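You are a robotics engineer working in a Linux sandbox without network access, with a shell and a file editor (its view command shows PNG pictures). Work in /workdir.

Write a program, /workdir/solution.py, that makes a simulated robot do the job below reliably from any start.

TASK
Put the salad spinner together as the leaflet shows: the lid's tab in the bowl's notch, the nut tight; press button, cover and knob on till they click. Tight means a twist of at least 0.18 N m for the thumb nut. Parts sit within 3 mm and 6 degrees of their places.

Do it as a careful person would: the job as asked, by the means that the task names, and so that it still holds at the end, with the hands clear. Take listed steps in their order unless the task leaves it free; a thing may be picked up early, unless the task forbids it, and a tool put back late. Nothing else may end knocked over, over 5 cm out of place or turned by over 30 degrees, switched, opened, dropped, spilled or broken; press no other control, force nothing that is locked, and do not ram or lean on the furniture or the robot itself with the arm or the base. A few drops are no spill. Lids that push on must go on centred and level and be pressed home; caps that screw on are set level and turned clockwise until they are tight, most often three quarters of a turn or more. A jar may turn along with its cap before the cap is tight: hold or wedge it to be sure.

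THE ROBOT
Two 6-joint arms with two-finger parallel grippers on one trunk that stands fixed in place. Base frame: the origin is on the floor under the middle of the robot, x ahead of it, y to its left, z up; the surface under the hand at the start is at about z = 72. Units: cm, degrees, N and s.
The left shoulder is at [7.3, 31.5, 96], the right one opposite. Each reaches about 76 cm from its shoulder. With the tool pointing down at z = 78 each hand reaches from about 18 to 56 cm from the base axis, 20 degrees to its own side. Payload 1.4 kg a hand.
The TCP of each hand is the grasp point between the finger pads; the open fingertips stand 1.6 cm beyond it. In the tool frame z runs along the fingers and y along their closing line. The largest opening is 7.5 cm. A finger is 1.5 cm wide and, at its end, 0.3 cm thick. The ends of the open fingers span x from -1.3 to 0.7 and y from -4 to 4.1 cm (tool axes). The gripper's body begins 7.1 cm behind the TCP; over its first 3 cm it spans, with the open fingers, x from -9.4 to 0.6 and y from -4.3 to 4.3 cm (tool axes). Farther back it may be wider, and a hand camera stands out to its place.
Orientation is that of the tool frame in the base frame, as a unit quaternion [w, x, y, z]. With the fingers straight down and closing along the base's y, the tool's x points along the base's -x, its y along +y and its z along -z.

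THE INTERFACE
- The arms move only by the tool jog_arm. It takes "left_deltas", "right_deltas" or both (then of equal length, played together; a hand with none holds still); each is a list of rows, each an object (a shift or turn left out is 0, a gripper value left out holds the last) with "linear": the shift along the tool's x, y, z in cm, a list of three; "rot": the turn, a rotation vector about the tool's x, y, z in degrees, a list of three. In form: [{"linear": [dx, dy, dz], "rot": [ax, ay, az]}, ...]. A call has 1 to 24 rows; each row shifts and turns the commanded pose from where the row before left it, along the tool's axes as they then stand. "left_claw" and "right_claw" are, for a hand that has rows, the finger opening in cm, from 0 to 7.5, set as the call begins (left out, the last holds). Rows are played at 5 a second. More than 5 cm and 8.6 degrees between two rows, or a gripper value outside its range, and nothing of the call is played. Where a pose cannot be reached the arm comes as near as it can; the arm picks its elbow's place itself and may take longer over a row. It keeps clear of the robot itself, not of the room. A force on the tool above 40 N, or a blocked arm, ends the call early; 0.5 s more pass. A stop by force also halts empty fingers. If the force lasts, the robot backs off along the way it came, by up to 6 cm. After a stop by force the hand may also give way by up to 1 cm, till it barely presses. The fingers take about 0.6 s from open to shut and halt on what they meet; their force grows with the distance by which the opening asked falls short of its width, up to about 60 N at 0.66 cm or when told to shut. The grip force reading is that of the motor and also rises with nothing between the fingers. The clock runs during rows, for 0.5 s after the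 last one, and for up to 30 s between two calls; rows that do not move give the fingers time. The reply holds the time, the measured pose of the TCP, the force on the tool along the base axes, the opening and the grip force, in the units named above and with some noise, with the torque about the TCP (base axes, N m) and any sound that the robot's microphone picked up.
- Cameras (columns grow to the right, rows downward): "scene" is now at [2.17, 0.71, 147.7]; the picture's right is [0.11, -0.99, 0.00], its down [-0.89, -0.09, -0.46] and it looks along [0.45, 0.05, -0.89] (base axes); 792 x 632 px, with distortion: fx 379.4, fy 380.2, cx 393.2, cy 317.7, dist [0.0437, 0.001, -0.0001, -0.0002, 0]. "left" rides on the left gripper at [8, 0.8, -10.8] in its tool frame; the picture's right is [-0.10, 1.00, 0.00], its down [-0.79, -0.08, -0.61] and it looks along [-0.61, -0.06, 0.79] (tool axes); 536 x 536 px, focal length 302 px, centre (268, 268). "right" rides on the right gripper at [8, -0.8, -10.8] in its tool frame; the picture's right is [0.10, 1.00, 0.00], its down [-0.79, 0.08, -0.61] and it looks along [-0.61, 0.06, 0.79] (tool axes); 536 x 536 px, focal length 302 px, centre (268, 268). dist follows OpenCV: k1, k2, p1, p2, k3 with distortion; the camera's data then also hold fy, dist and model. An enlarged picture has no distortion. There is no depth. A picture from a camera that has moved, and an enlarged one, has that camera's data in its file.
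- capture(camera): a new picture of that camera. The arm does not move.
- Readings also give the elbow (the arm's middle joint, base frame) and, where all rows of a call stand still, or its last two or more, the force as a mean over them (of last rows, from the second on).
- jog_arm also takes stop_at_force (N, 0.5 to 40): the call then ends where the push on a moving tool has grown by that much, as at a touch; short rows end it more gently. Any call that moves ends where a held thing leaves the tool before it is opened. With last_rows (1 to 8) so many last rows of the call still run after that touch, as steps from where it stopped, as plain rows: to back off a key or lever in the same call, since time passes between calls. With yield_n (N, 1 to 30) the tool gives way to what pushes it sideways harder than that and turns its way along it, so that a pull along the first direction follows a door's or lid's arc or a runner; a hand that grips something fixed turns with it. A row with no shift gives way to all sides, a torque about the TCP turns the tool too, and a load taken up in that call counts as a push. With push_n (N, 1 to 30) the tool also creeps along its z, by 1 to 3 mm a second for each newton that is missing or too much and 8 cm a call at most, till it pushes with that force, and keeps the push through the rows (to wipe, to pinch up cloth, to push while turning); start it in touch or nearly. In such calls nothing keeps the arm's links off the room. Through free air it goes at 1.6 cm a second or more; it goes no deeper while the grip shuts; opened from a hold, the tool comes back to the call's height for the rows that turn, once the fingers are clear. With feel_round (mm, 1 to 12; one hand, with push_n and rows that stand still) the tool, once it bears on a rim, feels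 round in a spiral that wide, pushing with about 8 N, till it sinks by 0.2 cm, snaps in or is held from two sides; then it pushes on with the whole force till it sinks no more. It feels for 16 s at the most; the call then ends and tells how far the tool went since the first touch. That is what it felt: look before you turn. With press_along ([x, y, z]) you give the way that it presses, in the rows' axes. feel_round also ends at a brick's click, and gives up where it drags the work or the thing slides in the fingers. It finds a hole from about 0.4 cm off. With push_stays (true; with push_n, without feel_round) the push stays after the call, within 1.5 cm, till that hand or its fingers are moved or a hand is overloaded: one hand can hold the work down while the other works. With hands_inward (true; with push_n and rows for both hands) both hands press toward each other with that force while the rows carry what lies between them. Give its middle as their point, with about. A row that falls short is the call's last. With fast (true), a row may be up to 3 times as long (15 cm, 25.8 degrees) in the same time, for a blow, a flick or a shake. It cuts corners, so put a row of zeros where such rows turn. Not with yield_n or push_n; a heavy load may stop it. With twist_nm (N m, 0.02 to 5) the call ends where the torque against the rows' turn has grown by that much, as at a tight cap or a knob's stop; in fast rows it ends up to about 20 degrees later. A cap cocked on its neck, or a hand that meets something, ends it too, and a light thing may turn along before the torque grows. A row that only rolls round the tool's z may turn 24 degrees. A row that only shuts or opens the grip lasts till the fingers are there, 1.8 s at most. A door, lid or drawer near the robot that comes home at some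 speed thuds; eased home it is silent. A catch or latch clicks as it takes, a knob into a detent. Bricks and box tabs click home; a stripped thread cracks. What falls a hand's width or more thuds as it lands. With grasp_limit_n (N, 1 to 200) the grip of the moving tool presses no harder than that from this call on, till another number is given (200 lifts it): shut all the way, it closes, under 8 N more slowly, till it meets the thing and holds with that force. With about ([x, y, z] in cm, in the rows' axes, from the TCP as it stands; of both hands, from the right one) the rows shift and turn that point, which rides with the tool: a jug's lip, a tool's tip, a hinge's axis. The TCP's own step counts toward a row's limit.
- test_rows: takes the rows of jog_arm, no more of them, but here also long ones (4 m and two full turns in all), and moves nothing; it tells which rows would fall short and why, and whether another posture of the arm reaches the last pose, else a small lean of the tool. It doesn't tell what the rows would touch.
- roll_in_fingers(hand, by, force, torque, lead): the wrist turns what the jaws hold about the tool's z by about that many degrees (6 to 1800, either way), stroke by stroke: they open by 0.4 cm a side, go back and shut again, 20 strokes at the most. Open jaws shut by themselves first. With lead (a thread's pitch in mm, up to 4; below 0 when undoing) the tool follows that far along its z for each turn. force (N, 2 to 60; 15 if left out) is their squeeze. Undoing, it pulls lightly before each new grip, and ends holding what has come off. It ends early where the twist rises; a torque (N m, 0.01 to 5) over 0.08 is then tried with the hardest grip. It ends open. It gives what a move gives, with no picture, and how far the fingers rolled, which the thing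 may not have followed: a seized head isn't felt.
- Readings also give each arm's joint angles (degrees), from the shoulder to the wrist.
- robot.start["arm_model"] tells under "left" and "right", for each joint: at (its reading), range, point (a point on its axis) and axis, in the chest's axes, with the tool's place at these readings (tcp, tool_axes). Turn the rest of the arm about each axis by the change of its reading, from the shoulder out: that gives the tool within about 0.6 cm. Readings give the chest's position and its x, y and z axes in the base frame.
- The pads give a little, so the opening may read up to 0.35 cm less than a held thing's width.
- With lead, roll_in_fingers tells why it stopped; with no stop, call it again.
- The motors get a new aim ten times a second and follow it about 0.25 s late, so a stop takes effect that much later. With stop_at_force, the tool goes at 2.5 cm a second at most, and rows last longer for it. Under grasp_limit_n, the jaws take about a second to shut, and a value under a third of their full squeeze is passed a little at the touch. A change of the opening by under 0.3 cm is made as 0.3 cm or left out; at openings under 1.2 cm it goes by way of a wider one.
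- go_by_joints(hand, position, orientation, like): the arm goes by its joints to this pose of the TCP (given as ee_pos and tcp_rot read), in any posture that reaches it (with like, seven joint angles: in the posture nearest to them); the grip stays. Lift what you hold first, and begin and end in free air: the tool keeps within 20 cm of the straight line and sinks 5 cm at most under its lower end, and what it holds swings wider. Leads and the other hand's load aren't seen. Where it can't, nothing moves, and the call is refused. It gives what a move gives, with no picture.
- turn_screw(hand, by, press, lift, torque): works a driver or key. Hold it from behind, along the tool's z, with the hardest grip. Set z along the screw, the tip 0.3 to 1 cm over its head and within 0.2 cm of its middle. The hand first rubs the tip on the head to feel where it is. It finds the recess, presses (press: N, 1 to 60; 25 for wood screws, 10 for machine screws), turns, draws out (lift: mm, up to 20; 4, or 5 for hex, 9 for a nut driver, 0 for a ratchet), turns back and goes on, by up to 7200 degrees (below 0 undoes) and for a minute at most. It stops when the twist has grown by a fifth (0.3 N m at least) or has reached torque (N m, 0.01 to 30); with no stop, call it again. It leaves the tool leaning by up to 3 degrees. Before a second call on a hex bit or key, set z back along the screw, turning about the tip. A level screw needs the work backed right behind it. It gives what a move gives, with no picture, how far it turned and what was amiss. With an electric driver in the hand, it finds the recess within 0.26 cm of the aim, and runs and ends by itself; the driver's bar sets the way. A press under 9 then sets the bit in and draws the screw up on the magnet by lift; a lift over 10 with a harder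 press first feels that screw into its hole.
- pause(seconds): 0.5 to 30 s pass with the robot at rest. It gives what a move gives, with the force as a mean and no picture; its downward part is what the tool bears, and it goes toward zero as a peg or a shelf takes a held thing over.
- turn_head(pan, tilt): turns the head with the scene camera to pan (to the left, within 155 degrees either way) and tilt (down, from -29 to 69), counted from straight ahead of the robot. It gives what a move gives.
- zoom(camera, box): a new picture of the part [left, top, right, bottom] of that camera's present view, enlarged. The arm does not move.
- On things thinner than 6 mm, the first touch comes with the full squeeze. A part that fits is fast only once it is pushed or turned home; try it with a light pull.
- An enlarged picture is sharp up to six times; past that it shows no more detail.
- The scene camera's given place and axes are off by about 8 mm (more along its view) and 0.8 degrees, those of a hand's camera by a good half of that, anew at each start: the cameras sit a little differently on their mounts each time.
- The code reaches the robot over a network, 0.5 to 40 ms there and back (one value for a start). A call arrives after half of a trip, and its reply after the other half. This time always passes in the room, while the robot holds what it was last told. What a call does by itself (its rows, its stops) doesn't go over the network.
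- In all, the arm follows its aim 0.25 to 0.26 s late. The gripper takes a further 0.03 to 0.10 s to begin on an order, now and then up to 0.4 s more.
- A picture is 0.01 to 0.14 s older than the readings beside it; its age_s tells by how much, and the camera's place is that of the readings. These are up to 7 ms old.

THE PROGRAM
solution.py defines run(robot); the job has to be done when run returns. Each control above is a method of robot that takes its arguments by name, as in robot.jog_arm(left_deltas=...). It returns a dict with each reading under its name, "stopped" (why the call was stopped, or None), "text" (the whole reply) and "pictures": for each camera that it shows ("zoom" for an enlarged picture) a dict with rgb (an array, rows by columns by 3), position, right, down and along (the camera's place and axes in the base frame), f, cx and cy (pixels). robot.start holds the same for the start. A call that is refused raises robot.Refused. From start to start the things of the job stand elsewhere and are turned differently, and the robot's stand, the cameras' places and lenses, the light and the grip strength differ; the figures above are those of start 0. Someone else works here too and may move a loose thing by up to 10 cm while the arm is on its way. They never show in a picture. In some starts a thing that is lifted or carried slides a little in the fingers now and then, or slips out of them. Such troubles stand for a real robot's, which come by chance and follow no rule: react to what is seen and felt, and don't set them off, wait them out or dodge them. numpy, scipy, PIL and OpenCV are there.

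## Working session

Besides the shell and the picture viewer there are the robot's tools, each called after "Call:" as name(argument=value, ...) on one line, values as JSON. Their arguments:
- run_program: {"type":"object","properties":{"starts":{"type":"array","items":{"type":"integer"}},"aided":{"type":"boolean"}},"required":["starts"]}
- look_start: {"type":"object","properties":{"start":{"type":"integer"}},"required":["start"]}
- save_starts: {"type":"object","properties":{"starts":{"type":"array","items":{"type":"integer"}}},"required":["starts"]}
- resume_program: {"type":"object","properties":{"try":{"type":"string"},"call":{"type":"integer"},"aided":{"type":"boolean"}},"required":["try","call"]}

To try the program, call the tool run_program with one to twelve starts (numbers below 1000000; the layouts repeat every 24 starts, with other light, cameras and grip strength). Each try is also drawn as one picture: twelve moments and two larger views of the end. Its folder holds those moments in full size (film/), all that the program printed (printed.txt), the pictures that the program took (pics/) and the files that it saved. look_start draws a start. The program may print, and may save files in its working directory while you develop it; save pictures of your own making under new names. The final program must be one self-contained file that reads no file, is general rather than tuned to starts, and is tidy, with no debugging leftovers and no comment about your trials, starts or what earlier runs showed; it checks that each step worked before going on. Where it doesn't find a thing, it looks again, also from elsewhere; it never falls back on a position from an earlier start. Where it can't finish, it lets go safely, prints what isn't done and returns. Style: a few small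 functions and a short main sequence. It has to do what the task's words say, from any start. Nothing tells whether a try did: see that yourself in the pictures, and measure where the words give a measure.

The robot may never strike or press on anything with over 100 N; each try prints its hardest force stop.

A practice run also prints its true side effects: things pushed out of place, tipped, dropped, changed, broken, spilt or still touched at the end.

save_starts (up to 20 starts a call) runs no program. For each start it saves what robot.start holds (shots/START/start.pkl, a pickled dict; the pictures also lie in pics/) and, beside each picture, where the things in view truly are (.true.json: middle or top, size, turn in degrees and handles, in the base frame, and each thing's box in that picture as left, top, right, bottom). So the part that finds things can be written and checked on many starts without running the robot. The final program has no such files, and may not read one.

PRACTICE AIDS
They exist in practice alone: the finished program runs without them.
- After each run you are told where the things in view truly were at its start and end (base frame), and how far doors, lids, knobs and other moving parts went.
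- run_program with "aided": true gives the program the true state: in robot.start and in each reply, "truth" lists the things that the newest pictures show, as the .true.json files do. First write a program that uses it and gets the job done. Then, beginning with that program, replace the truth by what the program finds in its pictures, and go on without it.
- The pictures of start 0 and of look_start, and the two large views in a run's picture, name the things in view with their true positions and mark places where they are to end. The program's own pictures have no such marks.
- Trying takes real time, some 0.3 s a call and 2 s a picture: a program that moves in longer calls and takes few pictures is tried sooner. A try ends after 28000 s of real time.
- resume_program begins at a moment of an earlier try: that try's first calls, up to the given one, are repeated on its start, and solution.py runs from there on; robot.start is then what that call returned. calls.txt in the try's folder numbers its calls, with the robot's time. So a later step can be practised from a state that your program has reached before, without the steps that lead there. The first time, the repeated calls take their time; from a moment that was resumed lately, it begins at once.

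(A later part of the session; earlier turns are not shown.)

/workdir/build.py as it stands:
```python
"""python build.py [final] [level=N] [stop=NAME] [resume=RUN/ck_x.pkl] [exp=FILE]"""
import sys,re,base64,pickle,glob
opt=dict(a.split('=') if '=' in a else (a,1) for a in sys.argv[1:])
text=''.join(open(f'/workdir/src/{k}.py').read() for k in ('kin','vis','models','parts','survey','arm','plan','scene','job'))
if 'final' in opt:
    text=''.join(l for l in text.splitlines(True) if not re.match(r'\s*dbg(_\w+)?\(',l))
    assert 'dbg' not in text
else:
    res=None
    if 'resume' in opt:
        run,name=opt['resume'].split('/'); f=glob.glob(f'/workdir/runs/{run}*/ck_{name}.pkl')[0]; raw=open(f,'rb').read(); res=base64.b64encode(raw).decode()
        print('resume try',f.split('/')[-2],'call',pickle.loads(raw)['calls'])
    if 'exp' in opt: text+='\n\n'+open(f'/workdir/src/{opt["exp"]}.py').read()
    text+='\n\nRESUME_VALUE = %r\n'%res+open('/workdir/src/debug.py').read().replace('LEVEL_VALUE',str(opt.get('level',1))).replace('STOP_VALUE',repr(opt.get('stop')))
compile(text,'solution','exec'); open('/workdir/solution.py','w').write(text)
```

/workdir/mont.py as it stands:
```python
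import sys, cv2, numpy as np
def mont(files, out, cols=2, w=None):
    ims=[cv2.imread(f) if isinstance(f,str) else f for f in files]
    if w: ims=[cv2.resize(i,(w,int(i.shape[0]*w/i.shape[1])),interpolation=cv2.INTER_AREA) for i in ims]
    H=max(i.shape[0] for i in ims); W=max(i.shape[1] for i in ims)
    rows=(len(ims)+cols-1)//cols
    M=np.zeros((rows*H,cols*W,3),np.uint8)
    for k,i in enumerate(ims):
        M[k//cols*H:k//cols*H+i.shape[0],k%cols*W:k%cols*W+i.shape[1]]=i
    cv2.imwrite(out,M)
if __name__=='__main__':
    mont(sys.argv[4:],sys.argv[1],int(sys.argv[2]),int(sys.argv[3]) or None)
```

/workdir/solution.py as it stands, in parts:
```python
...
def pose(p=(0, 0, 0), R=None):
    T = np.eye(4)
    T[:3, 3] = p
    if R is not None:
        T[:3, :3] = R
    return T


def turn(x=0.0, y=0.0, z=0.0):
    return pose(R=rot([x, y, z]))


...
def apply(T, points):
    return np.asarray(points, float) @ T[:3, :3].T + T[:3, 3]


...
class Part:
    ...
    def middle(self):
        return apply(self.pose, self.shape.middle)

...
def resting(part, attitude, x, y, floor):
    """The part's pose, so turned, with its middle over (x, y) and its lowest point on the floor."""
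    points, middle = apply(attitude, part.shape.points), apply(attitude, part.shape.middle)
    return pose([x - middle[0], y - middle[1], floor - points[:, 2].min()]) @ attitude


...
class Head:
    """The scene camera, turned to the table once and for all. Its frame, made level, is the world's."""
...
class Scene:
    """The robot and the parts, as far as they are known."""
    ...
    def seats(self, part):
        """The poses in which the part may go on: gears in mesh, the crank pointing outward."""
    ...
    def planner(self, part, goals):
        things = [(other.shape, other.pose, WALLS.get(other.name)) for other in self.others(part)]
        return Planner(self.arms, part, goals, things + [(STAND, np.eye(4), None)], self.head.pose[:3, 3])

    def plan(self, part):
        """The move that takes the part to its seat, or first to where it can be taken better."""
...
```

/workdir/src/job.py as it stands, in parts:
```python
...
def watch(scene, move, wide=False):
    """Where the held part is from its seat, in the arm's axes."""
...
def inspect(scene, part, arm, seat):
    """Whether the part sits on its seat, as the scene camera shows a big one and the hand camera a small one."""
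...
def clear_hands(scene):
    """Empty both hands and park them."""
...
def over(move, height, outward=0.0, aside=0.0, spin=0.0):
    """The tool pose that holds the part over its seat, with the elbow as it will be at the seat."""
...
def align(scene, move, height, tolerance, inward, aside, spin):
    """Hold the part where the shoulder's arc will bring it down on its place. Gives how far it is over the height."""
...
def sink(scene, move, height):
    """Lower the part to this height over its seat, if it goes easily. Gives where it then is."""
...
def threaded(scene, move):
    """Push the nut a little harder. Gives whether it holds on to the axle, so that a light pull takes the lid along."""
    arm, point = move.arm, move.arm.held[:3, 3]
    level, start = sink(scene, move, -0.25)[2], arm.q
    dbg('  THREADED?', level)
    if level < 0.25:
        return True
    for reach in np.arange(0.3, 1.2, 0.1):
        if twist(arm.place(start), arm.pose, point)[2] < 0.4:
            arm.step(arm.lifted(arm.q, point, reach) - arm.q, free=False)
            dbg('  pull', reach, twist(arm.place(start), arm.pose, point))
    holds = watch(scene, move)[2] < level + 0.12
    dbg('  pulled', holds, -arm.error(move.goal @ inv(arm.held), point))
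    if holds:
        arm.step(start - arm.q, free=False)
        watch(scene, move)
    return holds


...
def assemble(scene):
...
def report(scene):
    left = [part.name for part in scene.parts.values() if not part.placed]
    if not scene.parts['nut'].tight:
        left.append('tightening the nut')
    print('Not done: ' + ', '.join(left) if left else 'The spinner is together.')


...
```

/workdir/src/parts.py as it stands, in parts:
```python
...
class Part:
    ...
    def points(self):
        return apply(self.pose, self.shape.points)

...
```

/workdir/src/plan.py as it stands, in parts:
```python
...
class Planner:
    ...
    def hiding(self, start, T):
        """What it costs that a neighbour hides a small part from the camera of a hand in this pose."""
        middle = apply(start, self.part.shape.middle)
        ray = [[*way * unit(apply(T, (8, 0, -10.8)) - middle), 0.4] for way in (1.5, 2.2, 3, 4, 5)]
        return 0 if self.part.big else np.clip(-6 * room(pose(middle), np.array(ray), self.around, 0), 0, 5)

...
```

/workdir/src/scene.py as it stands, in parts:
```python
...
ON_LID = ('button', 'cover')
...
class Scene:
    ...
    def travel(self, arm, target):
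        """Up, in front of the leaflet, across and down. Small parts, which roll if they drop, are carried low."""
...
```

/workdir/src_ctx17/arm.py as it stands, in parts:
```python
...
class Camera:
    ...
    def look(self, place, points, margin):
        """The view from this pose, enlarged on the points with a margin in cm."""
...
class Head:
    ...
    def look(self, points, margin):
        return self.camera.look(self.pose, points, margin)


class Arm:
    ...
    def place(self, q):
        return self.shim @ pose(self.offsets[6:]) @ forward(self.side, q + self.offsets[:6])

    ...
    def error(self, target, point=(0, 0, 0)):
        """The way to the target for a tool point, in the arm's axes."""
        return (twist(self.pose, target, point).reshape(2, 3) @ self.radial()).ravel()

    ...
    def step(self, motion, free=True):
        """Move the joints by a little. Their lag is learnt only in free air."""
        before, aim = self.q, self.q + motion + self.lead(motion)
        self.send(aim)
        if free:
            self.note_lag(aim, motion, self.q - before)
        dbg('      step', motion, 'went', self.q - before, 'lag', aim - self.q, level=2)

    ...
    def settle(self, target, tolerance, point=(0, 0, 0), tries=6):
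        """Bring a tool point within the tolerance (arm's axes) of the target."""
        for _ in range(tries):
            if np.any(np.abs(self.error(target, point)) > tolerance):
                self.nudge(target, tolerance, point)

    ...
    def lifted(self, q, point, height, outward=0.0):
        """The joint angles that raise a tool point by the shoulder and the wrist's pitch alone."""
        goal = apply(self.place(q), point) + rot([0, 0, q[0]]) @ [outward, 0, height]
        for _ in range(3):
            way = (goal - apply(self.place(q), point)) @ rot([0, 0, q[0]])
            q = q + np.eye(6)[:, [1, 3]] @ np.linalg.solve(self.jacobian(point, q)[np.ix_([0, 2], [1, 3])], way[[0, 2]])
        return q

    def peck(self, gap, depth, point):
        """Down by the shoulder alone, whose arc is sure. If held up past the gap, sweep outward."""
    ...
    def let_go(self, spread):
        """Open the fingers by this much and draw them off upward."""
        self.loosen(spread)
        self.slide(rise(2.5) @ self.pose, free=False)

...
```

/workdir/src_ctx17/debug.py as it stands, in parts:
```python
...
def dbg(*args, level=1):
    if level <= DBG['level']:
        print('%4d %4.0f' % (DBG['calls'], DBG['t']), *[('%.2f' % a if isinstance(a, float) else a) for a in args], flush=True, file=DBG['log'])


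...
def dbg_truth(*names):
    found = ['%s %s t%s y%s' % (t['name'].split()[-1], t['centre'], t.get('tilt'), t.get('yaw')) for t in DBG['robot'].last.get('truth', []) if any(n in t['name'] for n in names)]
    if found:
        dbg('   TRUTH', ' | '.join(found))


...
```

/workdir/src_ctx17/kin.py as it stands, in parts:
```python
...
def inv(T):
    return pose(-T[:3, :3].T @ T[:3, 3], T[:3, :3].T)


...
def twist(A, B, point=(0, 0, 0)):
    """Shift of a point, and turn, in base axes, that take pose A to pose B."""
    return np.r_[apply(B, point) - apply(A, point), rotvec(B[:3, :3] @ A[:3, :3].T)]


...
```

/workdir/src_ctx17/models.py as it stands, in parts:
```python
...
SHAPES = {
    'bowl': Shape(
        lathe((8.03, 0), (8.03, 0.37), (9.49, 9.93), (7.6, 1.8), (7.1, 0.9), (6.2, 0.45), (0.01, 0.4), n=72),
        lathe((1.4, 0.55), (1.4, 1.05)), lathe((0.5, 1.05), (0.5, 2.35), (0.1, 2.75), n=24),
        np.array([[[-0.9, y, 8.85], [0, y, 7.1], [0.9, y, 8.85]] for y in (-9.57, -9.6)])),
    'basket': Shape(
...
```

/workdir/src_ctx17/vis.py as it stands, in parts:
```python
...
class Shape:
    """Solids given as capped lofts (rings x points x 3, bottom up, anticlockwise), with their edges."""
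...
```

```bash
cd /workdir && python build.py final && cat > hidetest.py <<'E'
import pickle,glob,numpy as np,importlib.util,sys,time
spec=importlib.util.spec_from_file_location('S',sys.argv[1]); S=importlib.util.module_from_spec(spec); spec.loader.exec_module(S)
np.set_printoptions(precision=2,suppress=True,linewidth=200)
state=pickle.load(open(glob.glob('runs/076_start225/ck_bush.pkl')[0],'rb'))
class R: pass
r=R(); r.start=state['start']; r.start['pictures']={k:{**v,'rgb':np.zeros(v['rgb'],np.uint8)} for k,v in r.start['pictures'].items()}
sc=S.Scene(r); sc.head=S.Head.__new__(S.Head); sc.head.pose=state['head'][0]
for a,s in zip(sc.arms,state['arms']): vars(a).update(s)
for n,s in state['parts'].items(): vars(sc.parts[n]).update(s)
print({n:p.pose[:3,3].round(1).tolist() for n,p in sc.parts.items()})
sc.spots=lambda part:[np.array([33,18,72.8]),np.array([35,-20,72.8])]
g,b=sc.parts['small gear'],sc.parts['button']
b.pose=S.resting(b,S.turn(),43.7,29.2,72.8)
for flip in (180,0):
  for ang in (-23,30,90,180):
    g.pose=S.resting(g,S.turn(y=flip)@S.turn(z=52),43.7+2.82*np.cos(np.radians(ang)),29.2+2.82*np.sin(np.radians(ang)),72.8)
    t=time.time()
    try:
        m=sc.plan(g); T=g.pose@m.grip; cam=S.apply(T,(8,0,-10.8))-g.middle()
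        print(flip,ang,m.arm.side,m.home,'cost %.1f'%m.cost,'cam',cam,'hide',sc.planner(g,sc.seats(g)).hiding(g.pose,T) if hasattr(S.Planner,'hiding') else '', '%.1fs'%(time.time()-t))
    except S.Mishap as e: print(flip,ang,e)
E
python hidetest.py final_080.py | tail -8; python hidetest.py solution.py
```

```text
180 -23 left False cost 11.4 cam [-13.25   1.63   5.9 ] hide  2.4s
180 30 left False cost 12.1 cam [-12.29  -5.22   5.9 ] hide  2.0s
180 90 left False cost 13.1 cam [-1.17 -1.55 14.73] hide  2.0s
180 180 left False cost 11.9 cam [-13.25   1.63   5.9 ] hide  2.7s
0 -23 left True cost 0.2 cam [-12.12   1.7    7.37] hide  0.0s
0 30 left True cost 0.5 cam [-11.35  -4.59   7.37] hide  0.1s
0 90 left True cost 2.0 cam [ -1.6 -11.4   8.4] hide  0.2s
0 180 left True cost 0.1 cam [-12.12   1.7    7.37] hide  0.0s
{'bowl': [55.9, 7.3, 72.0], 'basket': [55.9, 7.3, 72.9], 'drive plate': [55.9, 7.3, 80.7], 'lid': [55.9, 7.3, 82.3], 'bush': [55.9, 7.3, 81.7], 'small gear': [45.3, 49.8, 73.0], 'large gear': [38.6, 45.7, 73.2], 'button': [45.2, 28.9, 72.4], 'cover': [38.5, 12.0, 72.4], 'crank': [38.5, -44.1, 72.4], 'nut': [42.5, -33.8, 72.4], 'knob': [56.1, 46.1, 73.5]}
180 -23 left False cost 13.2 cam [-4.36  0.54 14.18] hide 0.0 4.0s
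180 30 left False cost 13.2 cam [-4.36  0.54 14.18] hide 0.0 3.3s
180 90 left False cost 13.1 cam [-1.17 -1.55 14.73] hide 0.0 3.0s
180 180 left False cost 11.9 cam [-13.25   1.63   5.9 ] hide 0.0 2.5s
0 -23 left False cost 1.8 cam [-7.74 -0.95 11.81] hide 0.0 1.9s
0 30 left False cost 1.8 cam [-7.74 -0.95 11.81] hide 0.0 1.5s
0 90 left True cost 2.0 cam [-4.59 11.35  7.37] hide 0.0 0.2s
0 180 left True cost 0.1 cam [-12.12   1.7    7.37] hide 0.0 0.0s
```

```bash
cd /workdir && cat > src/exp_pull.py <<'E'
import inspect as _i
def pull(scene, move):
    arm, point = move.arm, move.arm.held[:3, 3]
    level, start = sink(scene, move, -0.25)[2], arm.q
    dbg('  THREADED?', level)
    dbg_truth('lid', 'nut')
    for reach in np.arange(0.3, 1.2, 0.1):
        if twist(arm.place(start), arm.pose, point)[2] < 0.4:
            arm.step(arm.lifted(arm.q, point, reach) - arm.q, free=False)
            dbg('  pull', reach, twist(arm.place(start), arm.pose, point))
    holds = watch(scene, move)[2] < level + 0.12
    dbg('  pulled', holds, -arm.error(move.goal @ inv(arm.held), point))
    scene.head.look(scene.lid.points(), 2)
    if holds:
        arm.step(start - arm.q, free=False)
        dbg('  back', twist(arm.place(start), arm.pose, point), watch(scene, move))
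    return holds


def experiment(scene):
    move = scene.move
    arm, part = move.arm, move.arm.load
    for p in scene.parts.values():
        if p.name in ON_LID:
            scene.lid.shape = Shape(*scene.lid.shape.lofts, *[piece + p.seat for piece in p.shape.lofts])
    height = part.gates[0][0]
    scene.travel(arm, over(move, height + 1.5))
    watch(scene, move, wide=True)
    arm.settle(over(move, height + 1.2), (0.3, 0.3, 0.4, 0.6, 0.6, 0.6), arm.held[:3, 3], 3)
    for inward, aside in ((0, 0.45), (0, -0.4), (0.5, 0), (0, 0), (0.06, 0), (0.03, 0.04)):
        gap = align(scene, move, height, 0.06, inward, aside, 0)
        arm.peck(gap, gap + 0.4, arm.held[:3, 3])
        dbg('  PECK', sink(scene, move, 0.05))
        if pull(scene, move):
            pull(scene, move)
            break
    dbg('  down', sink(scene, move, -0.25))
    part.fast = True
    arm.let_go(1.0)
    inspect(scene, part, arm, move.goal)
    clear_hands(scene)
    scene.lid.shape = SHAPES['lid']
    assemble(scene)
    report(scene)
E
python build.py resume=076_start226/held_nut exp=exp_pull
```

```text
resume try 076_start226 call 762
```

Call:
resume_program(try="076_start226", call=762)

```text
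start 226: the program ran to its end; ended at 1583 s after 491 calls; force stops 0; side effects: none; picture: runs/081_start226/film.png
truly, at the start (base frame, cm): spinner basket middle [55.0, -22.9, 76.5], turned -91.0 degrees; drive plate middle [62.7, -43.9, 75.2], turned 155.0 degrees; spinner lid middle [55.8, 19.9, 76.0], turned -89.0 degrees; bearing bush middle [36.0, 12.1, 73.1], turned 132.0 degrees; small gear middle [42.8, 18.6, 73.6], turned 121.0 degrees; large gear middle [39.7, 30.0, 74.6], turned -91.0 degrees; crank arm middle [39.2, -22.8, 74.1], turned 142.0 degrees; brake button middle [42.8, 46.0, 73.2], turned 43.0 degrees; gear cover middle [35.4, -11.5, 74.0], turned 4.0 degrees; thumb nut middle [36.2, -38.8, 73.5], turned -36.0 degrees; crank knob middle [61.7, 33.6, 74.0], turned 73.0 degrees; spinner bowl middle [55.0, -2.0, 76.9], turned -90.0 degrees; right drying board middle [50.4, -32.9, 72.4], turned -91.0 degrees; left drying board middle [51.5, 24.9, 72.4], turned -89.0 degrees
truly, at the end (base frame, cm): spinner basket middle [54.7, -2.3, 76.6], turned -62.0 degrees; spinner lid middle [54.4, -2.4, 84.4], turned -91.0 degrees; bearing bush middle [54.6, -2.4, 82.3], turned 77.0 degrees; small gear middle [54.7, -2.3, 83.9], turned 112.0 degrees; large gear middle [54.6, -5.8, 84.8], turned -85.0 degrees; crank arm middle [55.1, -8.4, 87.0], turned -81.0 degrees; brake button middle [54.7, 3.6, 83.5], turned -35.0 degrees; gear cover middle [54.6, -4.4, 83.8], turned -92.0 degrees; thumb nut middle [54.6, -5.8, 87.3], turned -11.0 degrees; crank knob middle [55.5, -11.3, 88.3], turned -23.0 degrees; right drying board middle [50.4, -32.9, 72.4], turned -91.0 degrees
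The spinner is together.
real time 1407 s, cpu 60 s, calls 1253
```

```bash
cd /workdir; grep -v "  step\|  lid \|  held \|    peck" runs/081_start226/log.txt | head -80 | cut -c1-150
```

```text
 769  879   align [ 0.03 -0.44  0.22  0.18  0.05 -0.35]
 771  880   align [ 0.04 -0.1   0.12  1.05  0.14  0.73]
 773  881   align [ 0.02  0.06 -0.01  1.62  0.36  0.08]
 785  890   PECK [ 0.05  0.53  0.51  1.8   0.06 -0.09]
 790  893   THREADED? 0.55
 791  894   pull 0.30 [-0.21 -0.08  0.02 -0.2   0.43  0.02]
 792  895   pull 0.40 [-0.34 -0.15  0.32 -0.23  0.48  0.02]
 793  896   pull 0.50 [-0.56 -0.29  0.49 -0.41  0.84 -0.01]
 794  896   pulled False [-0.62  0.51  0.99  1.65  0.99 -0.06]
 797  897   align [-0.07  0.58  0.32  0.42  0.27 -0.12]
 799  898   align [ 0.32  0.06  0.41 -1.03 -0.42 -0.83]
 801  899   align [-0.08 -0.08 -0.17 -1.38  0.93 -0.14]
 813  908   PECK [ 0.25 -0.48  0.47 -1.51 -0.19  0.12]
 818  912   THREADED? 0.47
 819  913   pull 0.30 [ 0.    0.03  0.3   0.05 -0.16  0.03]
 820  914   pull 0.40 [-0.19 -0.06  0.33 -0.12  0.21  0.03]
 821  914   pull 0.50 [-0.23 -0.09  0.83  0.02 -0.03  0.02]
 822  914   pulled False [-0.19 -0.48  1.03 -1.53  0.32  0.17]
 825  916   align [ 0.48 -0.17  0.22 -0.39  0.56 -0.17]
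 827  917   align [ 0.    0.16  0.1   0.91  1.77 -1.74]
 829  918   align [-0.17  0.06  0.02  0.18  2.13 -0.37]
 831  919   align [ 0.13 -0.03  0.12 -0.25  1.37  0.48]
 833  920   align [ 0.   -0.01  0.08 -0.03  1.68  0.25]
 843  927   PECK [0.15 0.03 0.1  0.04 0.18 0.06]
 848  930   THREADED? 0.09
 849  932   pull 0.30 [ 0.03  0.02  0.32  0.09 -0.19  0.  ]
 850  932   pull 0.40 [ 0.01 -0.01  0.34  0.06 -0.14 -0.01]
 851  933   pull 0.50 [-0.02 -0.03  0.34  0.03 -0.07 -0.02]
 852  934   pull 0.60 [-0.06 -0.05  0.37  0.   -0.02 -0.02]
 853  935   pull 0.70 [-0.09 -0.07  0.39 -0.03  0.04 -0.03]
 854  935   pull 0.80 [-0.1  -0.09  0.4  -0.03  0.09 -0.04]
 855  936   pull 0.90 [-0.12 -0.07  0.42 -0.05  0.09 -0.01]
 856  936   pulled True [ 0.17  0.03  0.09 -0.1   0.01  0.57]
 859  938   back [-0.14 -0.    0.04 -0.08  0.19  0.06] [ 0.16  0.03  0.09 -0.01 -0.03  0.53]
 864  943   THREADED? 0.09
 865  944   pull 0.30 [ 0.02 -0.01  0.34  0.06 -0.13 -0.02]
 866  945   pull 0.40 [-0.   -0.04  0.37  0.06 -0.13 -0.04]
 867  946   pull 0.50 [-0.02 -0.06  0.38  0.03 -0.09 -0.05]
 868  946   pull 0.60 [-0.01 -0.04  0.38  0.04 -0.09 -0.03]
 869  947   pull 0.70 [-0.02 -0.03  0.4   0.04 -0.1  -0.02]
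 870  948   pull 0.80 [-0.03 -0.05  0.41  0.03 -0.07 -0.03]
 871  948   pulled True [ 0.1  -0.    0.13 -0.09 -0.07  0.48]
 874  949   back [-0.07  0.12  0.06 -0.01 -0.02  0.15] [ 0.17  0.03  0.09 -0.1   0.    0.62]
 879  953   down [ 0.14  0.02  0.1  -0.11  0.04  0.49]
 884  957   INSPECT nut 0.86 (55.23 -4.95 87.36 t0.1 y46.4) [0.17 0.07 0.12] yaw 0.19
 888  965   track lid 0.84 [-0.04 -0.03 -0.    0.   -0.05 -0.31]
 888  965   crank 0.87 (54.97 -5.10 86.10 t10.3 y-87.0) [ 0.07  0.32 10.34]
 900  988   touched [-0.26  0.13 -0.27  0.57 -1.08  2.1 ]
 901  989   hold 5 [-0.5, -0.1, 7.0] [-0.2   0.14 -0.14  0.51 -1.23  2.17]
 902  990   hold 10 [0.8, -0.5, 12.6] [-0.    0.15  0.05  0.71 -1.66  2.23]
 903  990   hold 15 [0.3, 0.2, 17.1] [ 0.18  0.28  0.26  0.86 -2.    2.43]
 909  999   nut 0.79 [0.08 0.08 0.14] height 0.74
 914 1005   nut 0.81 [-0.08  0.01 -0.02] height 0.72
 915 1006      at 30 [0.   0.06 0.03] shim [-0.14  0.08  0.15]
 924 1024   nut 0.81 [-0.02 -0.04 -0.03] height 0.69
 925 1025      at 30 [ 0.05 -0.08 -0.18] shim [-0.12  0.12  0.15]
 934 1043   nut 0.84 [ 0.01 -0.02 -0.03] height 0.65
 935 1044      at 30 [ 0.05 -0.03 -0.08] shim [-0.13  0.14  0.15]
 944 1062   nut 0.81 [-0.06  0.01 -0.04] height 0.62
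 945 1064      at 30 [ 0.06 -0.03 -0.07] shim [-0.07  0.13  0.15]
 954 1081   nut 0.82 [-0.01 -0.01 -0.03] height 0.59
 955 1082      at 30 [ 0.09 -0.07 -0.1 ] shim [-0.06  0.13  0.15]
 964 1100   nut 0.80 [-0.01  0.02 -0.05] height 0.54
 965 1102      at 30 [ 0.19 -0.02 -0.04] shim [-0.05  0.12  0.15]
 974 1120   nut 0.79 [-0.05  0.   -0.02] height 0.52
 975 1121      at 30 [ 0.17 -0.15 -0.13] shim [0.   0.11 0.15]
 984 1139   nut 0.80 [-0.04 -0.04 -0.07] height 0.45
 985 1140      at 30 [ 0.04 -0.17 -0.12] shim [0.04 0.15 0.15]
 994 1158   nut 0.82 [-0.05 -0.01 -0.02] height 0.43
 995 1159      at 30 [-0.09 -0.08 -0.04] shim [0.09 0.17 0.15]
1004 1177   nut 0.81 [ 0.    0.01 -0.02] height 0.41
1005 1178      at 30 [-0.09 -0.05 -0.15] shim [0.08 0.16 0.15]
1014 1196   nut 0.82 [ 0.02 -0.04 -0.04] height 0.37
1015 1198      at 30 [ 0.17 -0.12 -0.12] shim [0.06 0.2  0.15]
1024 1215   nut 0.83 [-0.04 -0.02 -0.03] height 0.34
1025 1217      at 30 [-0.02 -0.09 -0.15] shim [0.1  0.22 0.15]
1034 1234   nut 0.85 [ 0.01  0.   -0.02] height 0.32
1035 1236      at 30 [ 0.04 -0.04 -0.08] shim [0.09 0.22 0.15]
1044 1254   nut 0.83 [-0.03 -0.03 -0.06] height 0.26
1045 1255      at 30 [-0.   -0.07 -0.14] shim [0.12 0.25 0.15]
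```

```bash
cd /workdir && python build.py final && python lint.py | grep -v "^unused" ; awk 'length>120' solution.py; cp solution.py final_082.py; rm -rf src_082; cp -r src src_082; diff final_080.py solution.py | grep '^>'
```

```text
foreign attrs ['DOUBT', 'JERK', 'STIFFNESS', 'SUBSETS']
1996 lines
>              mate='lid', seat=(*AXLE, 4.37 + THREAD), gates=[(0.55, 0.06)], drop=0.05),
>     def hiding(self, start, T):
>         """What it costs that a neighbour hides a small part from the camera of a hand in this pose."""
>         middle = apply(start, self.part.shape.middle)
>         ray = [[*way * unit(apply(T, (8, 0, -10.8)) - middle), 0.4] for way in (1.5, 2.2, 3, 4, 5)]
>         return 0 if self.part.big else np.clip(-6 * room(pose(middle), np.array(ray), self.around, 0), 0, 5)
> 
>         """What it costs, by grip, to get at the part in this pose."""
>         hands = start @ self.grips
>         return lambda k: self.squeeze(hands[k], self.widths[k] + 1.4, things, floor) + self.hiding(start, hands[k])
>         if best[0] > LIKELY:
>             part.pose = best[1]
>         elif part.letdowns:
>             part.letdowns.clear()
>             self.find(part, floors, doubt)
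>         else:
>     guesses = [pose(depth * view.camera[:3, 2]) @ arm.pose for depth in (0, -0.6, 0.6, -1.2, 1.2, -1.8, 1.8)]
>     score, T = search(view, tips, guesses, 1.5, doubt=(0.5, 0.3))[0]
>     """Look at the fingers and the bowl from three sides. Gives whether both were seen, and the bowl stood still."""
>     return best[0] > LIKELY and arm.offsets.any() and astray(scene.bowl.pose, before)[0] < 0.5
> def threaded(scene, move):
>     """Push the nut a little harder. Gives whether it holds on to the axle, so that a light pull takes the lid along."""
>     arm, point = move.arm, move.arm.held[:3, 3]
>     level, start = sink(scene, move, -0.25)[2], arm.q
>     if level < 0.25:
>         return True
>     for reach in np.arange(0.3, 1.2, 0.1):
>         if twist(arm.place(start), arm.pose, point)[2] < 0.4:
>             arm.step(arm.lifted(arm.q, point, reach) - arm.q, free=False)
>     holds = watch(scene, move)[2] < level + 0.12
>     if holds:
>         arm.step(start - arm.q, free=False)
>         watch(scene, move)
>     return holds
> 
> 
>             return
>         if arm.load.name == 'nut' and threaded(scene, move):
```

Call:
run_program(starts=[253,254,255,256,257,258,259,260,261,262,263,264])

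```text
start 253: the program ran to its end; ended at 1578 s after 1225 calls; force stops 0; side effects: none; picture: runs/082_start253/film.png
truly, at the start (base frame, cm): spinner basket middle [60.2, -22.7, 76.5], turned -80.0 degrees; drive plate middle [65.5, -47.4, 75.2], turned 130.0 degrees; spinner lid middle [56.8, 20.5, 76.0], turned -90.0 degrees; bearing bush middle [41.3, 13.0, 73.5], turned -90.0 degrees; small gear middle [45.6, 33.5, 73.6], turned -163.0 degrees; large gear middle [43.6, 42.3, 74.3], turned -13.0 degrees; crank arm middle [39.8, -31.3, 74.1], turned 16.0 degrees; brake button middle [43.7, 26.7, 74.0], turned 21.0 degrees; gear cover middle [34.9, -18.1, 74.2], turned 117.0 degrees; thumb nut middle [38.1, -51.8, 73.3], turned -113.0 degrees; crank knob middle [54.0, 43.2, 73.2], turned 65.0 degrees; right drying board middle [52.5, -33.8, 72.4], turned -87.0 degrees; left drying board middle [52.5, 25.5, 72.4], turned -90.0 degrees
truly, at the end (base frame, cm): spinner basket middle [54.1, -2.6, 76.6], turned -59.0 degrees; spinner lid middle [53.8, -2.6, 84.4], turned -94.0 degrees; bearing bush middle [54.0, -2.7, 82.3], turned -121.0 degrees; small gear middle [54.1, -2.6, 83.9], turned -177.0 degrees; large gear middle [53.8, -6.1, 84.8], turned -99.0 degrees; crank arm middle [53.2, -8.7, 87.0], turned -103.0 degrees; brake button middle [54.4, 3.4, 83.5], turned -11.0 degrees; gear cover middle [53.9, -4.7, 83.8], turned -94.0 degrees; thumb nut middle [53.8, -6.1, 87.3], turned -141.0 degrees; crank knob middle [52.6, -11.5, 88.2], turned 3.0 degrees
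The spinner is together.

start 254: the program ran to its end; ended at 1365 s after 1029 calls; force stops 0; side effects: none; picture: runs/082_start254/film.png
truly, at the start (base frame, cm): spinner basket middle [57.0, -33.0, 76.5], turned -90.0 degrees; drive plate middle [56.7, -54.3, 75.2], turned -173.0 degrees; spinner lid middle [55.8, 13.3, 76.0], turned -88.0 degrees; bearing bush middle [46.1, 29.3, 73.5], turned 57.0 degrees; small gear middle [39.5, 9.1, 73.6], turned 77.0 degrees; large gear middle [36.5, 22.4, 74.6], turned 3.0 degrees; crank arm middle [38.3, -44.7, 74.1], turned -178.0 degrees; brake button middle [39.4, 31.3, 74.0], turned -154.0 degrees; gear cover middle [36.1, -30.7, 74.2], turned -1.0 degrees; thumb nut middle [42.0, -49.5, 73.5], turned 142.0 degrees; crank knob middle [55.4, 29.3, 74.0], turned -179.0 degrees; spinner bowl middle [55.0, -12.0, 76.9], turned -90.0 degrees; right drying board middle [52.5, -43.0, 72.4], turned -90.0 degrees; left drying board middle [51.3, 18.1, 72.4], turned -88.0 degrees
truly, at the end (base frame, cm): spinner basket middle [54.6, -12.2, 76.6], turned -66.0 degrees; spinner lid middle [54.4, -12.3, 84.4], turned -92.0 degrees; bearing bush middle [54.6, -12.3, 82.3], turned -13.0 degrees; small gear middle [54.7, -12.2, 83.9], turned 36.0 degrees; large gear middle [54.6, -15.8, 84.8], turned -7.0 degrees; crank arm middle [54.1, -18.4, 87.0], turned -100.0 degrees; brake button middle [54.8, -6.3, 83.5], turned 169.0 degrees; gear cover middle [54.6, -14.4, 83.8], turned -92.0 degrees; thumb nut middle [54.5, -15.8, 87.3], turned 168.0 degrees; crank knob middle [53.6, -21.2, 88.3], turned -157.0 degrees; right drying board middle [52.5, -43.0, 72.4], turned -90.0 degrees
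The drive plate: it is not where it was. Trying again.
The spinner is together.

start 255: the program ran to its end; ended at 1983 s after 1611 calls; force stops 0; side effects: none; picture: runs/082_start255/film.png
truly, at the start (base frame, cm): spinner basket middle [56.8, -33.0, 76.5], turned -88.0 degrees; drive plate middle [58.7, -55.5, 75.2], turned 106.0 degrees; spinner lid middle [58.8, 11.6, 76.0], turned -89.0 degrees; bearing bush middle [39.2, 2.3, 73.2], turned 96.0 degrees; small gear middle [43.4, 10.8, 73.6], turned -89.0 degrees; large gear middle [49.3, 28.7, 74.6], turned 179.0 degrees; crank arm middle [40.5, -40.3, 74.1], turned 58.0 degrees; brake button middle [42.3, 37.4, 73.2], turned -83.0 degrees; gear cover middle [35.0, -21.8, 74.0], turned 90.0 degrees; thumb nut middle [36.2, -51.9, 72.7], turned -180.0 degrees; crank knob middle [64.5, 28.6, 74.0], turned 52.0 degrees; spinner bowl middle [55.0, -12.0, 76.9], turned -90.0 degrees; right drying board middle [52.6, -43.1, 72.4], turned -88.0 degrees
truly, at the end (base frame, cm): spinner basket middle [54.7, -12.4, 76.6], turned -63.0 degrees; spinner lid middle [54.4, -12.4, 84.4], turned -95.0 degrees; bearing bush middle [54.6, -12.4, 82.3], turned 36.0 degrees; small gear middle [54.7, -12.4, 83.9], turned -120.0 degrees; large gear middle [54.3, -15.9, 84.8], turned 81.0 degrees; crank arm middle [54.0, -18.5, 87.0], turned -98.0 degrees; brake button middle [55.1, -6.5, 83.5], turned -169.0 degrees; gear cover middle [54.4, -14.5, 83.8], turned -95.0 degrees; thumb nut middle [54.3, -15.9, 87.3], turned 174.0 degrees; crank knob middle [53.6, -21.4, 88.3], turned 162.0 degrees; right drying board middle [52.6, -43.1, 72.4], turned -88.0 degrees
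The bush: it would not go on. Trying again.
The bush: it would not go on. Trying again.
The nut: it is not where it was. Trying again.
The spinner is together.

start 256: the program ran to its end; ended at 1422 s after 1085 calls; force stops 0; side effects: none; picture: runs/082_start256/film.png
truly, at the start (base frame, cm): spinner basket middle [59.4, -21.4, 76.5], turned 8.0 degrees; drive plate middle [53.6, -41.7, 75.2], turned 85.0 degrees; spinner lid middle [55.9, 28.7, 76.0], turned -89.0 degrees; bearing bush middle [39.8, 25.0, 73.5], turned -81.0 degrees; small gear middle [37.6, 31.2, 73.6], turned 8.0 degrees; large gear middle [38.4, 37.4, 74.6], turned 43.0 degrees; crank arm middle [39.4, -23.9, 74.1], turned -172.0 degrees; brake button middle [36.8, 47.0, 74.0], turned 89.0 degrees; gear cover middle [37.7, -9.0, 74.1], turned 6.0 degrees; thumb nut middle [38.0, -38.5, 73.5], turned 55.0 degrees; crank knob middle [53.1, 47.0, 74.0], turned 34.0 degrees; left drying board middle [51.5, 33.7, 72.4], turned -89.0 degrees; spinner bowl middle [55.0, 3.0, 76.9], turned -90.0 degrees; right drying board middle [51.4, -29.6, 72.4], turned -89.0 degrees
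truly, at the end (base frame, cm): spinner basket middle [54.4, 2.6, 76.6], turned 30.0 degrees; spinner lid middle [54.1, 2.6, 84.4], turned -90.0 degrees; bearing bush middle [54.3, 2.6, 82.3], turned -124.0 degrees; small gear middle [54.4, 2.6, 83.9], turned -52.0 degrees; large gear middle [54.3, -0.8, 84.8], turned -7.0 degrees; crank arm middle [54.0, -3.4, 87.0], turned -98.0 degrees; brake button middle [54.3, 8.6, 83.5], turned 24.0 degrees; gear cover middle [54.4, 0.6, 83.8], turned -90.0 degrees; thumb nut middle [54.4, -0.8, 87.3], turned 88.0 degrees; crank knob middle [53.6, -6.3, 88.3], turned 82.0 degrees; left drying board middle [51.5, 33.7, 72.4], turned -89.0 degrees
The knob: the left arm stopped in row 17 (left hand): the held thing left the tool; the commanded pose is now the measured one. Trying again.
The spinner is together.

start 257: the program ran to its end; ended at 1828 s after 1545 calls; force stops 0; side effects: none; picture: runs/082_start257/film.png
truly, at the start (base frame, cm): spinner basket middle [55.7, -23.3, 76.5], turned -84.0 degrees; drive plate middle [67.4, -44.3, 75.2], turned 155.0 degrees; spinner lid middle [60.5, 24.1, 76.0], turned -88.0 degrees; bearing bush middle [45.2, 16.2, 73.5], turned -88.0 degrees; small gear middle [49.3, 40.1, 73.6], turned 11.0 degrees; large gear middle [45.5, 27.8, 74.6], turned -60.0 degrees; crank arm middle [38.0, -36.5, 74.1], turned -80.0 degrees; brake button middle [37.1, 31.0, 73.2], turned -144.0 degrees; gear cover middle [35.8, -18.5, 74.3], turned 147.0 degrees; thumb nut middle [39.0, -53.2, 73.3], turned -19.0 degrees; crank knob middle [61.0, 37.1, 74.0], turned 50.0 degrees; right drying board middle [52.4, -33.7, 72.4], turned -84.0 degrees; left drying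 board middle [56.1, 29.0, 72.4], turned -88.0 degrees
truly, at the end (base frame, cm): spinner basket middle [54.6, -2.6, 76.6], turned -55.0 degrees; spinner lid middle [54.4, -2.6, 84.4], turned -92.0 degrees; bearing bush middle [54.5, -2.6, 82.3], turned -119.0 degrees; small gear middle [54.6, -2.6, 83.9], turned -67.0 degrees; large gear middle [54.5, -6.1, 84.8], turned -87.0 degrees; crank arm middle [54.9, -8.7, 87.0], turned -83.0 degrees; brake button middle [54.8, 3.4, 83.5], turned -179.0 degrees; gear cover middle [54.5, -4.7, 83.8], turned -91.0 degrees; thumb nut middle [54.5, -6.1, 87.3], turned 169.0 degrees; crank knob middle [55.2, -11.6, 88.3], turned -121.0 degrees
The bush: it would not go on. Trying again.
The nut: the right arm stopped in row 24 (right hand): the held thing left the tool; the commanded pose is now the measured one. Trying again.
The knob: the left arm stopped in row 20 (left hand): the held thing left the tool; the commanded pose is now the measured one. Trying again.
The spinner is together.

start 258: the program ran to its end; ended at 1550 s after 1171 calls; force stops 0; side effects: none; picture: runs/082_start258/film.png
truly, at the start (base frame, cm): spinner basket middle [57.4, -23.4, 76.5], turned -90.0 degrees; drive plate middle [64.6, -43.4, 75.2], turned 97.0 degrees; spinner lid middle [56.8, 20.5, 76.0], turned -90.0 degrees; bearing bush middle [40.7, 17.1, 73.5], turned 160.0 degrees; small gear middle [37.1, 26.0, 73.4], turned -10.0 degrees; large gear middle [41.4, 34.1, 74.6], turned 56.0 degrees; crank arm middle [36.8, -23.2, 73.9], turned 132.0 degrees; brake button middle [36.4, 11.9, 73.2], turned -6.0 degrees; gear cover middle [36.8, -5.5, 73.6], turned 164.0 degrees; thumb nut middle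 [36.3, -41.0, 72.7], turned -95.0 degrees; crank knob middle [61.2, 35.2, 74.0], turned -76.0 degrees; left drying board middle [52.5, 25.5, 72.4], turned -90.0 degrees; right drying board middle [52.9, -33.4, 72.4], turned -90.0 degrees; spinner bowl middle [55.0, -2.0, 76.9], turned -90.0 degrees
truly, at the end (base frame, cm): spinner basket middle [54.6, -2.2, 76.6], turned -62.0 degrees; drive plate middle [54.6, -2.1, 82.1], turned 147.0 degrees; spinner lid middle [54.4, -2.2, 84.4], turned -94.0 degrees; bearing bush middle [54.5, -2.2, 82.3], turned 82.0 degrees; small gear middle [54.6, -2.1, 83.9], turned -115.0 degrees; large gear middle [54.3, -5.7, 84.8], turned -12.0 degrees; crank arm middle [53.7, -8.2, 87.0], turned -104.0 degrees; brake button middle [54.9, 3.8, 83.5], turned -11.0 degrees; gear cover middle [54.4, -4.3, 83.8], turned -93.0 degrees; thumb nut middle [54.3, -5.7, 87.3], turned -78.0 degrees; crank knob middle [53.0, -11.1, 88.3], turned -78.0 degrees
The crank: it is out of reach. Trying again.
The crank: it is out of reach. Trying again.
The spinner is together.

start 259: the program ran to its end; ended at 1689 s after 1281 calls; force stops 0; side effects: none; picture: runs/082_start259/film.png
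truly, at the start (base frame, cm): spinner basket middle [59.4, -27.2, 76.5], turned 3.0 degrees; drive plate middle [57.0, -48.0, 75.2], turned -90.0 degrees; spinner lid middle [61.1, 14.9, 76.0], turned 4.0 degrees; bearing bush middle [36.6, 29.0, 73.1], turned -94.0 degrees; small gear middle [38.6, 11.5, 73.6], turned 47.0 degrees; large gear middle [43.3, 24.3, 74.6], turned -138.0 degrees; crank arm middle [40.8, -40.7, 74.1], turned 67.0 degrees; brake button middle [41.4, 37.4, 73.2], turned -48.0 degrees; gear cover middle [36.0, -24.3, 74.2], turned -107.0 degrees; thumb nut middle [37.0, -53.5, 73.3], turned 145.0 degrees; crank knob middle [57.6, 32.2, 74.0], turned 153.0 degrees; left drying board middle [52.5, 20.5, 72.4], turned -90.0 degrees; spinner bowl middle [55.0, -7.0, 76.9], turned -90.0 degrees; right drying board middle [52.5, -38.0, 72.4], turned -90.0 degrees
truly, at the end (base frame, cm): spinner basket middle [54.6, -6.7, 76.6], turned 10.0 degrees; drive plate middle [54.5, -6.8, 82.1], turned -42.0 degrees; spinner lid middle [54.3, -6.8, 84.4], turned -104.0 degrees; bearing bush middle [54.6, -6.8, 82.3], turned 173.0 degrees; small gear middle [54.5, -6.8, 83.9], turned 56.0 degrees; large gear middle [53.7, -10.3, 84.8], turned 158.0 degrees; crank arm middle [52.5, -12.6, 87.0], turned -116.0 degrees; brake button middle [56.0, -1.0, 83.5], turned -174.0 degrees; gear cover middle [54.0, -8.8, 83.8], turned -104.0 degrees; thumb nut middle [53.7, -10.2, 87.3], turned -173.0 degrees; crank knob middle [51.3, -15.2, 88.3], turned 126.0 degrees
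The lid: it has turned too far in the fingers. Trying again.
The cover: it is not where it was. Trying again.
The spinner is together.

start 260: the program ran to its end; ended at 1613 s after 1295 calls; force stops 0; side effects: none; picture: runs/082_start260/film.png
truly, at the start (base frame, cm): spinner basket middle [62.9, -29.5, 76.5], turned -93.0 degrees; drive plate middle [71.1, -52.3, 75.2], turned 148.0 degrees; spinner lid middle [64.4, 18.3, 76.0], turned -80.0 degrees; bearing bush middle [45.3, 6.4, 72.7], turned -85.0 degrees; small gear middle [49.2, 15.2, 73.6], turned -80.0 degrees; large gear middle [43.0, 20.1, 74.2], turned 89.0 degrees; crank arm middle [42.2, -39.1, 73.9], turned -121.0 degrees; brake button middle [49.8, 31.4, 74.0], turned 135.0 degrees; gear cover middle [42.0, -12.7, 73.6], turned -78.0 degrees; thumb nut middle [41.9, -52.2, 73.2], turned 113.0 degrees; crank knob middle [55.0, 35.3, 74.0], turned 162.0 degrees; right drying board middle [58.0, -39.3, 72.4], turned -93.0 degrees
truly, at the end (base frame, cm): spinner basket middle [60.1, -6.8, 76.6], turned -78.0 degrees; spinner lid middle [59.9, -6.7, 84.4], turned -102.0 degrees; small gear middle [60.1, -6.7, 83.9], turned -97.0 degrees; large gear middle [59.4, -10.2, 84.8], turned -17.0 degrees; crank arm middle [58.8, -12.7, 87.0], turned -104.0 degrees; brake button middle [61.3, -0.9, 83.5], turned 106.0 degrees; gear cover middle [59.7, -8.7, 83.8], turned -102.0 degrees; thumb nut middle [59.4, -10.1, 87.3], turned 50.0 degrees; crank knob middle [58.1, -15.5, 88.3], turned 120.0 degrees
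The large gear: it is not where it was. Trying again.
The nut: the right arm stopped in row 13 (right hand): the held thing left the tool; the commanded pose is now the measured one. Trying again.
The spinner is together.

start 261: the program ran to its end; ended at 1538 s after 1159 calls; force stops 0; side effects: none; picture: runs/082_start261/film.png
truly, at the start (base frame, cm): spinner basket middle [57.8, -15.2, 76.5], turned 10.0 degrees; drive plate middle [55.1, -36.5, 75.2], turned 93.0 degrees; spinner lid middle [61.0, 33.4, 76.0], turned -87.0 degrees; bearing bush middle [44.8, 48.8, 73.5], turned -99.0 degrees; small gear middle [38.3, 31.6, 73.6], turned 27.0 degrees; large gear middle [42.2, 39.6, 74.6], turned -96.0 degrees; crank arm middle [41.1, -42.9, 74.1], turned 6.0 degrees; brake button middle [36.4, 20.8, 73.2], turned -27.0 degrees; gear cover middle [36.0, -5.1, 74.1], turned 56.0 degrees; thumb nut middle [39.6, -36.9, 73.5], turned 141.0 degrees; crank knob middle [58.2, 48.7, 74.0], turned 91.0 degrees; spinner bowl middle [55.0, 8.0, 76.9], turned -90.0 degrees; right drying board middle [51.0, -23.7, 72.4], turned -87.0 degrees; left drying board middle [53.1, 36.0, 72.4], turned -96.0 degrees
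truly, at the end (base frame, cm): spinner basket middle [54.5, 7.6, 76.6], turned 29.0 degrees; drive plate middle [54.5, 7.6, 82.1], turned 124.0 degrees; spinner lid middle [54.2, 7.6, 84.4], turned -87.0 degrees; bearing bush middle [54.4, 7.6, 82.3], turned 180.0 degrees; small gear middle [54.5, 7.6, 83.9], turned 42.0 degrees; large gear middle [54.6, 4.2, 84.8], turned 175.0 degrees; crank arm middle [54.3, 1.6, 87.0], turned -98.0 degrees; brake button middle [54.1, 13.6, 83.5], turned -27.0 degrees; gear cover middle [54.5, 5.5, 83.8], turned -87.0 degrees; thumb nut middle [54.6, 4.1, 87.3], turned 172.0 degrees; crank knob middle [53.9, -1.3, 88.2], turned -30.0 degrees
The spinner is together.

start 262: the program ran to its end; ended at 1537 s after 1206 calls; force stops 0; side effects: none; picture: runs/082_start262/film.png
truly, at the start (base frame, cm): spinner basket middle [56.9, -17.6, 76.5], turned -90.0 degrees; drive plate middle [56.9, -37.6, 75.2], turned -90.0 degrees; spinner lid middle [57.6, 24.5, 76.0], turned -89.0 degrees; bearing bush middle [43.8, 45.5, 73.1], turned 41.0 degrees; small gear middle [40.7, 24.3, 73.6], turned 81.0 degrees; large gear middle [39.5, 31.2, 74.6], turned -169.0 degrees; crank arm middle [41.6, -26.6, 74.1], turned -90.0 degrees; brake button middle [43.3, 38.7, 74.0], turned -104.0 degrees; gear cover middle [37.7, -15.7, 74.4], turned -138.0 degrees; thumb nut middle [36.8, -34.0, 73.2], turned 147.0 degrees; crank knob middle [64.0, 38.2, 74.0], turned -71.0 degrees; left drying board middle [53.3, 29.5, 72.4], turned -89.0 degrees; spinner bowl middle [55.0, 3.0, 76.9], turned -90.0 degrees; right drying board middle [52.4, -27.6, 72.4], turned -90.0 degrees
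truly, at the end (base frame, cm): spinner basket middle [54.6, 2.6, 76.6], turned -63.0 degrees; drive plate middle [54.6, 2.5, 82.1], turned -60.0 degrees; spinner lid middle [54.3, 2.6, 84.4], turned -89.0 degrees; bearing bush middle [54.5, 2.6, 82.3], turned -96.0 degrees; small gear middle [54.6, 2.5, 83.9], turned 38.0 degrees; large gear middle [54.5, -0.9, 84.8], turned 174.0 degrees; crank arm middle [54.3, -3.5, 87.0], turned -97.0 degrees; brake button middle [54.4, 8.6, 83.5], turned -152.0 degrees; gear cover middle [54.5, 0.5, 83.8], turned -89.0 degrees; thumb nut middle [54.5, -0.9, 87.3], turned -146.0 degrees; crank knob middle [53.9, -6.3, 88.3], turned -168.0 degrees
The cover: it is not where it was. Trying again.
The nut: it lies otherwise than it seemed. Trying again.
The spinner is together.

start 263: the program ran to its end; ended at 1585 s after 1238 calls; force stops 0; side effects: none; picture: runs/082_start263/film.png
truly, at the start (base frame, cm): spinner basket middle [56.1, -18.6, 76.5], turned -89.0 degrees; drive plate middle [60.9, -41.1, 75.2], turned -176.0 degrees; spinner lid middle [56.7, 26.2, 76.0], turned -101.0 degrees; bearing bush middle [35.6, 21.7, 73.1], turned 179.0 degrees; small gear middle [43.6, 26.6, 73.6], turned -52.0 degrees; large gear middle [38.2, 38.5, 74.3], turned 143.0 degrees; crank arm middle [40.2, -33.0, 74.1], turned 44.0 degrees; brake button middle [47.7, 41.0, 74.0], turned -3.0 degrees; gear cover middle [38.7, 2.5, 73.6], turned 74.0 degrees; thumb nut middle [37.6, -42.3, 73.5], turned 153.0 degrees; crank knob middle [55.3, 44.5, 74.0], turned 7.0 degrees; right drying board middle [51.8, -28.7, 72.4], turned -89.0 degrees; left drying board middle [53.4, 31.9, 72.4], turned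 -101.0 degrees; spinner bowl middle [55.0, 3.0, 76.9], turned -90.0 degrees
truly, at the end (base frame, cm): spinner basket middle [54.7, 2.6, 76.6], turned -62.0 degrees; drive plate middle [54.8, 2.6, 82.1], turned -120.0 degrees; spinner lid middle [54.5, 2.6, 84.4], turned -91.0 degrees; bearing bush middle [54.7, 2.6, 82.3], turned 151.0 degrees; small gear middle [54.8, 2.6, 83.9], turned -112.0 degrees; large gear middle [54.6, -0.9, 84.8], turned 79.0 degrees; crank arm middle [53.9, -3.4, 87.0], turned -105.0 degrees; brake button middle [54.8, 8.6, 83.5], turned -36.0 degrees; gear cover middle [54.6, 0.5, 83.8], turned -92.0 degrees; thumb nut middle [54.6, -0.9, 87.3], turned 178.0 degrees; crank knob middle [53.2, -6.2, 88.3], turned -105.0 degrees
The lid: it is not where it was. Trying again.
The knob: the left arm stopped in row 1 (left hand): the held thing left the tool; the commanded pose is now the measured one. Trying again.
The spinner is together.

start 264: the program ran to its end; ended at 1344 s after 1027 calls; force stops 0; side effects: none; picture: runs/082_start264/film.png
truly, at the start (base frame, cm): spinner basket middle [58.3, -13.9, 76.5], turned -86.0 degrees; drive plate middle [57.7, -37.8, 75.2], turned 83.0 degrees; spinner lid middle [56.4, 30.5, 76.0], turned -94.0 degrees; bearing bush middle [38.3, 24.2, 73.5], turned 130.0 degrees; small gear middle [44.7, 45.8, 73.6], turned -143.0 degrees; large gear middle [38.6, 40.0, 74.6], turned -15.0 degrees; crank arm middle [37.7, -18.6, 73.8], turned -67.0 degrees; brake button middle [31.4, 53.1, 73.2], turned 22.0 degrees; gear cover middle [39.3, 8.0, 73.6], turned -77.0 degrees; thumb nut middle [41.0, -39.6, 73.5], turned -150.0 degrees; crank knob middle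 [57.4, 45.3, 74.0], turned 139.0 degrees; right drying board middle [54.4, -24.1, 72.4], turned -86.0 degrees; left drying board middle [52.4, 35.8, 72.4], turned -94.0 degrees
truly, at the end (base frame, cm): spinner basket middle [55.0, 7.7, 76.6], turned -72.0 degrees; spinner lid middle [54.8, 7.7, 84.4], turned -91.0 degrees; bearing bush middle [55.0, 7.7, 82.3], turned 101.0 degrees; small gear middle [55.0, 7.7, 83.9], turned -143.0 degrees; large gear middle [55.0, 4.2, 84.8], turned -95.0 degrees; crank arm middle [54.9, 1.7, 87.0], turned -91.0 degrees; brake button middle [55.1, 13.7, 83.5], turned 14.0 degrees; gear cover middle [54.9, 5.6, 83.8], turned -91.0 degrees; thumb nut middle [54.9, 4.2, 87.3], turned -126.0 degrees; crank knob middle [54.8, -1.2, 88.3], turned -17.0 degrees
The spinner is together.
```

```bash
cd /workdir && python - <<'E'
import cv2,os,json,numpy as np
from mont import mont
def heads(d):
    calls=[l.split() for l in open(d+'/calls.txt')]
    z=[c for c in calls if c[3]=='zoom']
    fs=sorted([f for f in os.listdir(d+'/pics') if f.endswith('zoom.png')],key=lambda f:int(f.split('_')[0]))
    out=[]
    for c,f in zip(z,fs):
        j=json.load(open(d+'/pics/'+f[:-4]+'.json'))
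        if j['position'][2]>130: out.append((float(c[1]),d+'/pics/'+f,j))
    return out
ims=[]
def add(t,f,tag):
    i=cv2.imread(f); i=cv2.resize(i,(400,320),interpolation=cv2.INTER_AREA); cv2.putText(i,f'{tag} {t:.0f}s',(4,18),0,0.6,(0,0,255),2); ims.append(i)
def spinner(h):
    out=[]
    for t,f,j in h:
        im=cv2.imread(f); g=cv2.cvtColor(im,cv2.COLOR_BGR2HSV); c=g[200:330,250:540]
        if (c[...,1]<45).mean()>0.3 and 1700<j['f']<2400 and np.median(c[...,2])>np.median(g[...,2])*0.9: out.append((t,f))
    return out
for s in range(253,265):
    h=spinner(heads(f'runs/082_start{s}')); add(*h[-1],s)
h=[x for x in spinner(heads('runs/082_start260')) if 280<x[0]<700]
for k in np.linspace(0,len(h)-1,4).astype(int): add(*h[k],260)
mont(ims,'/workdir/v/a.png',4)
E
cmp solution.py final_082.py && cmp solution.py runs/082_start264/solution.py && echo same
```

```text
same
```

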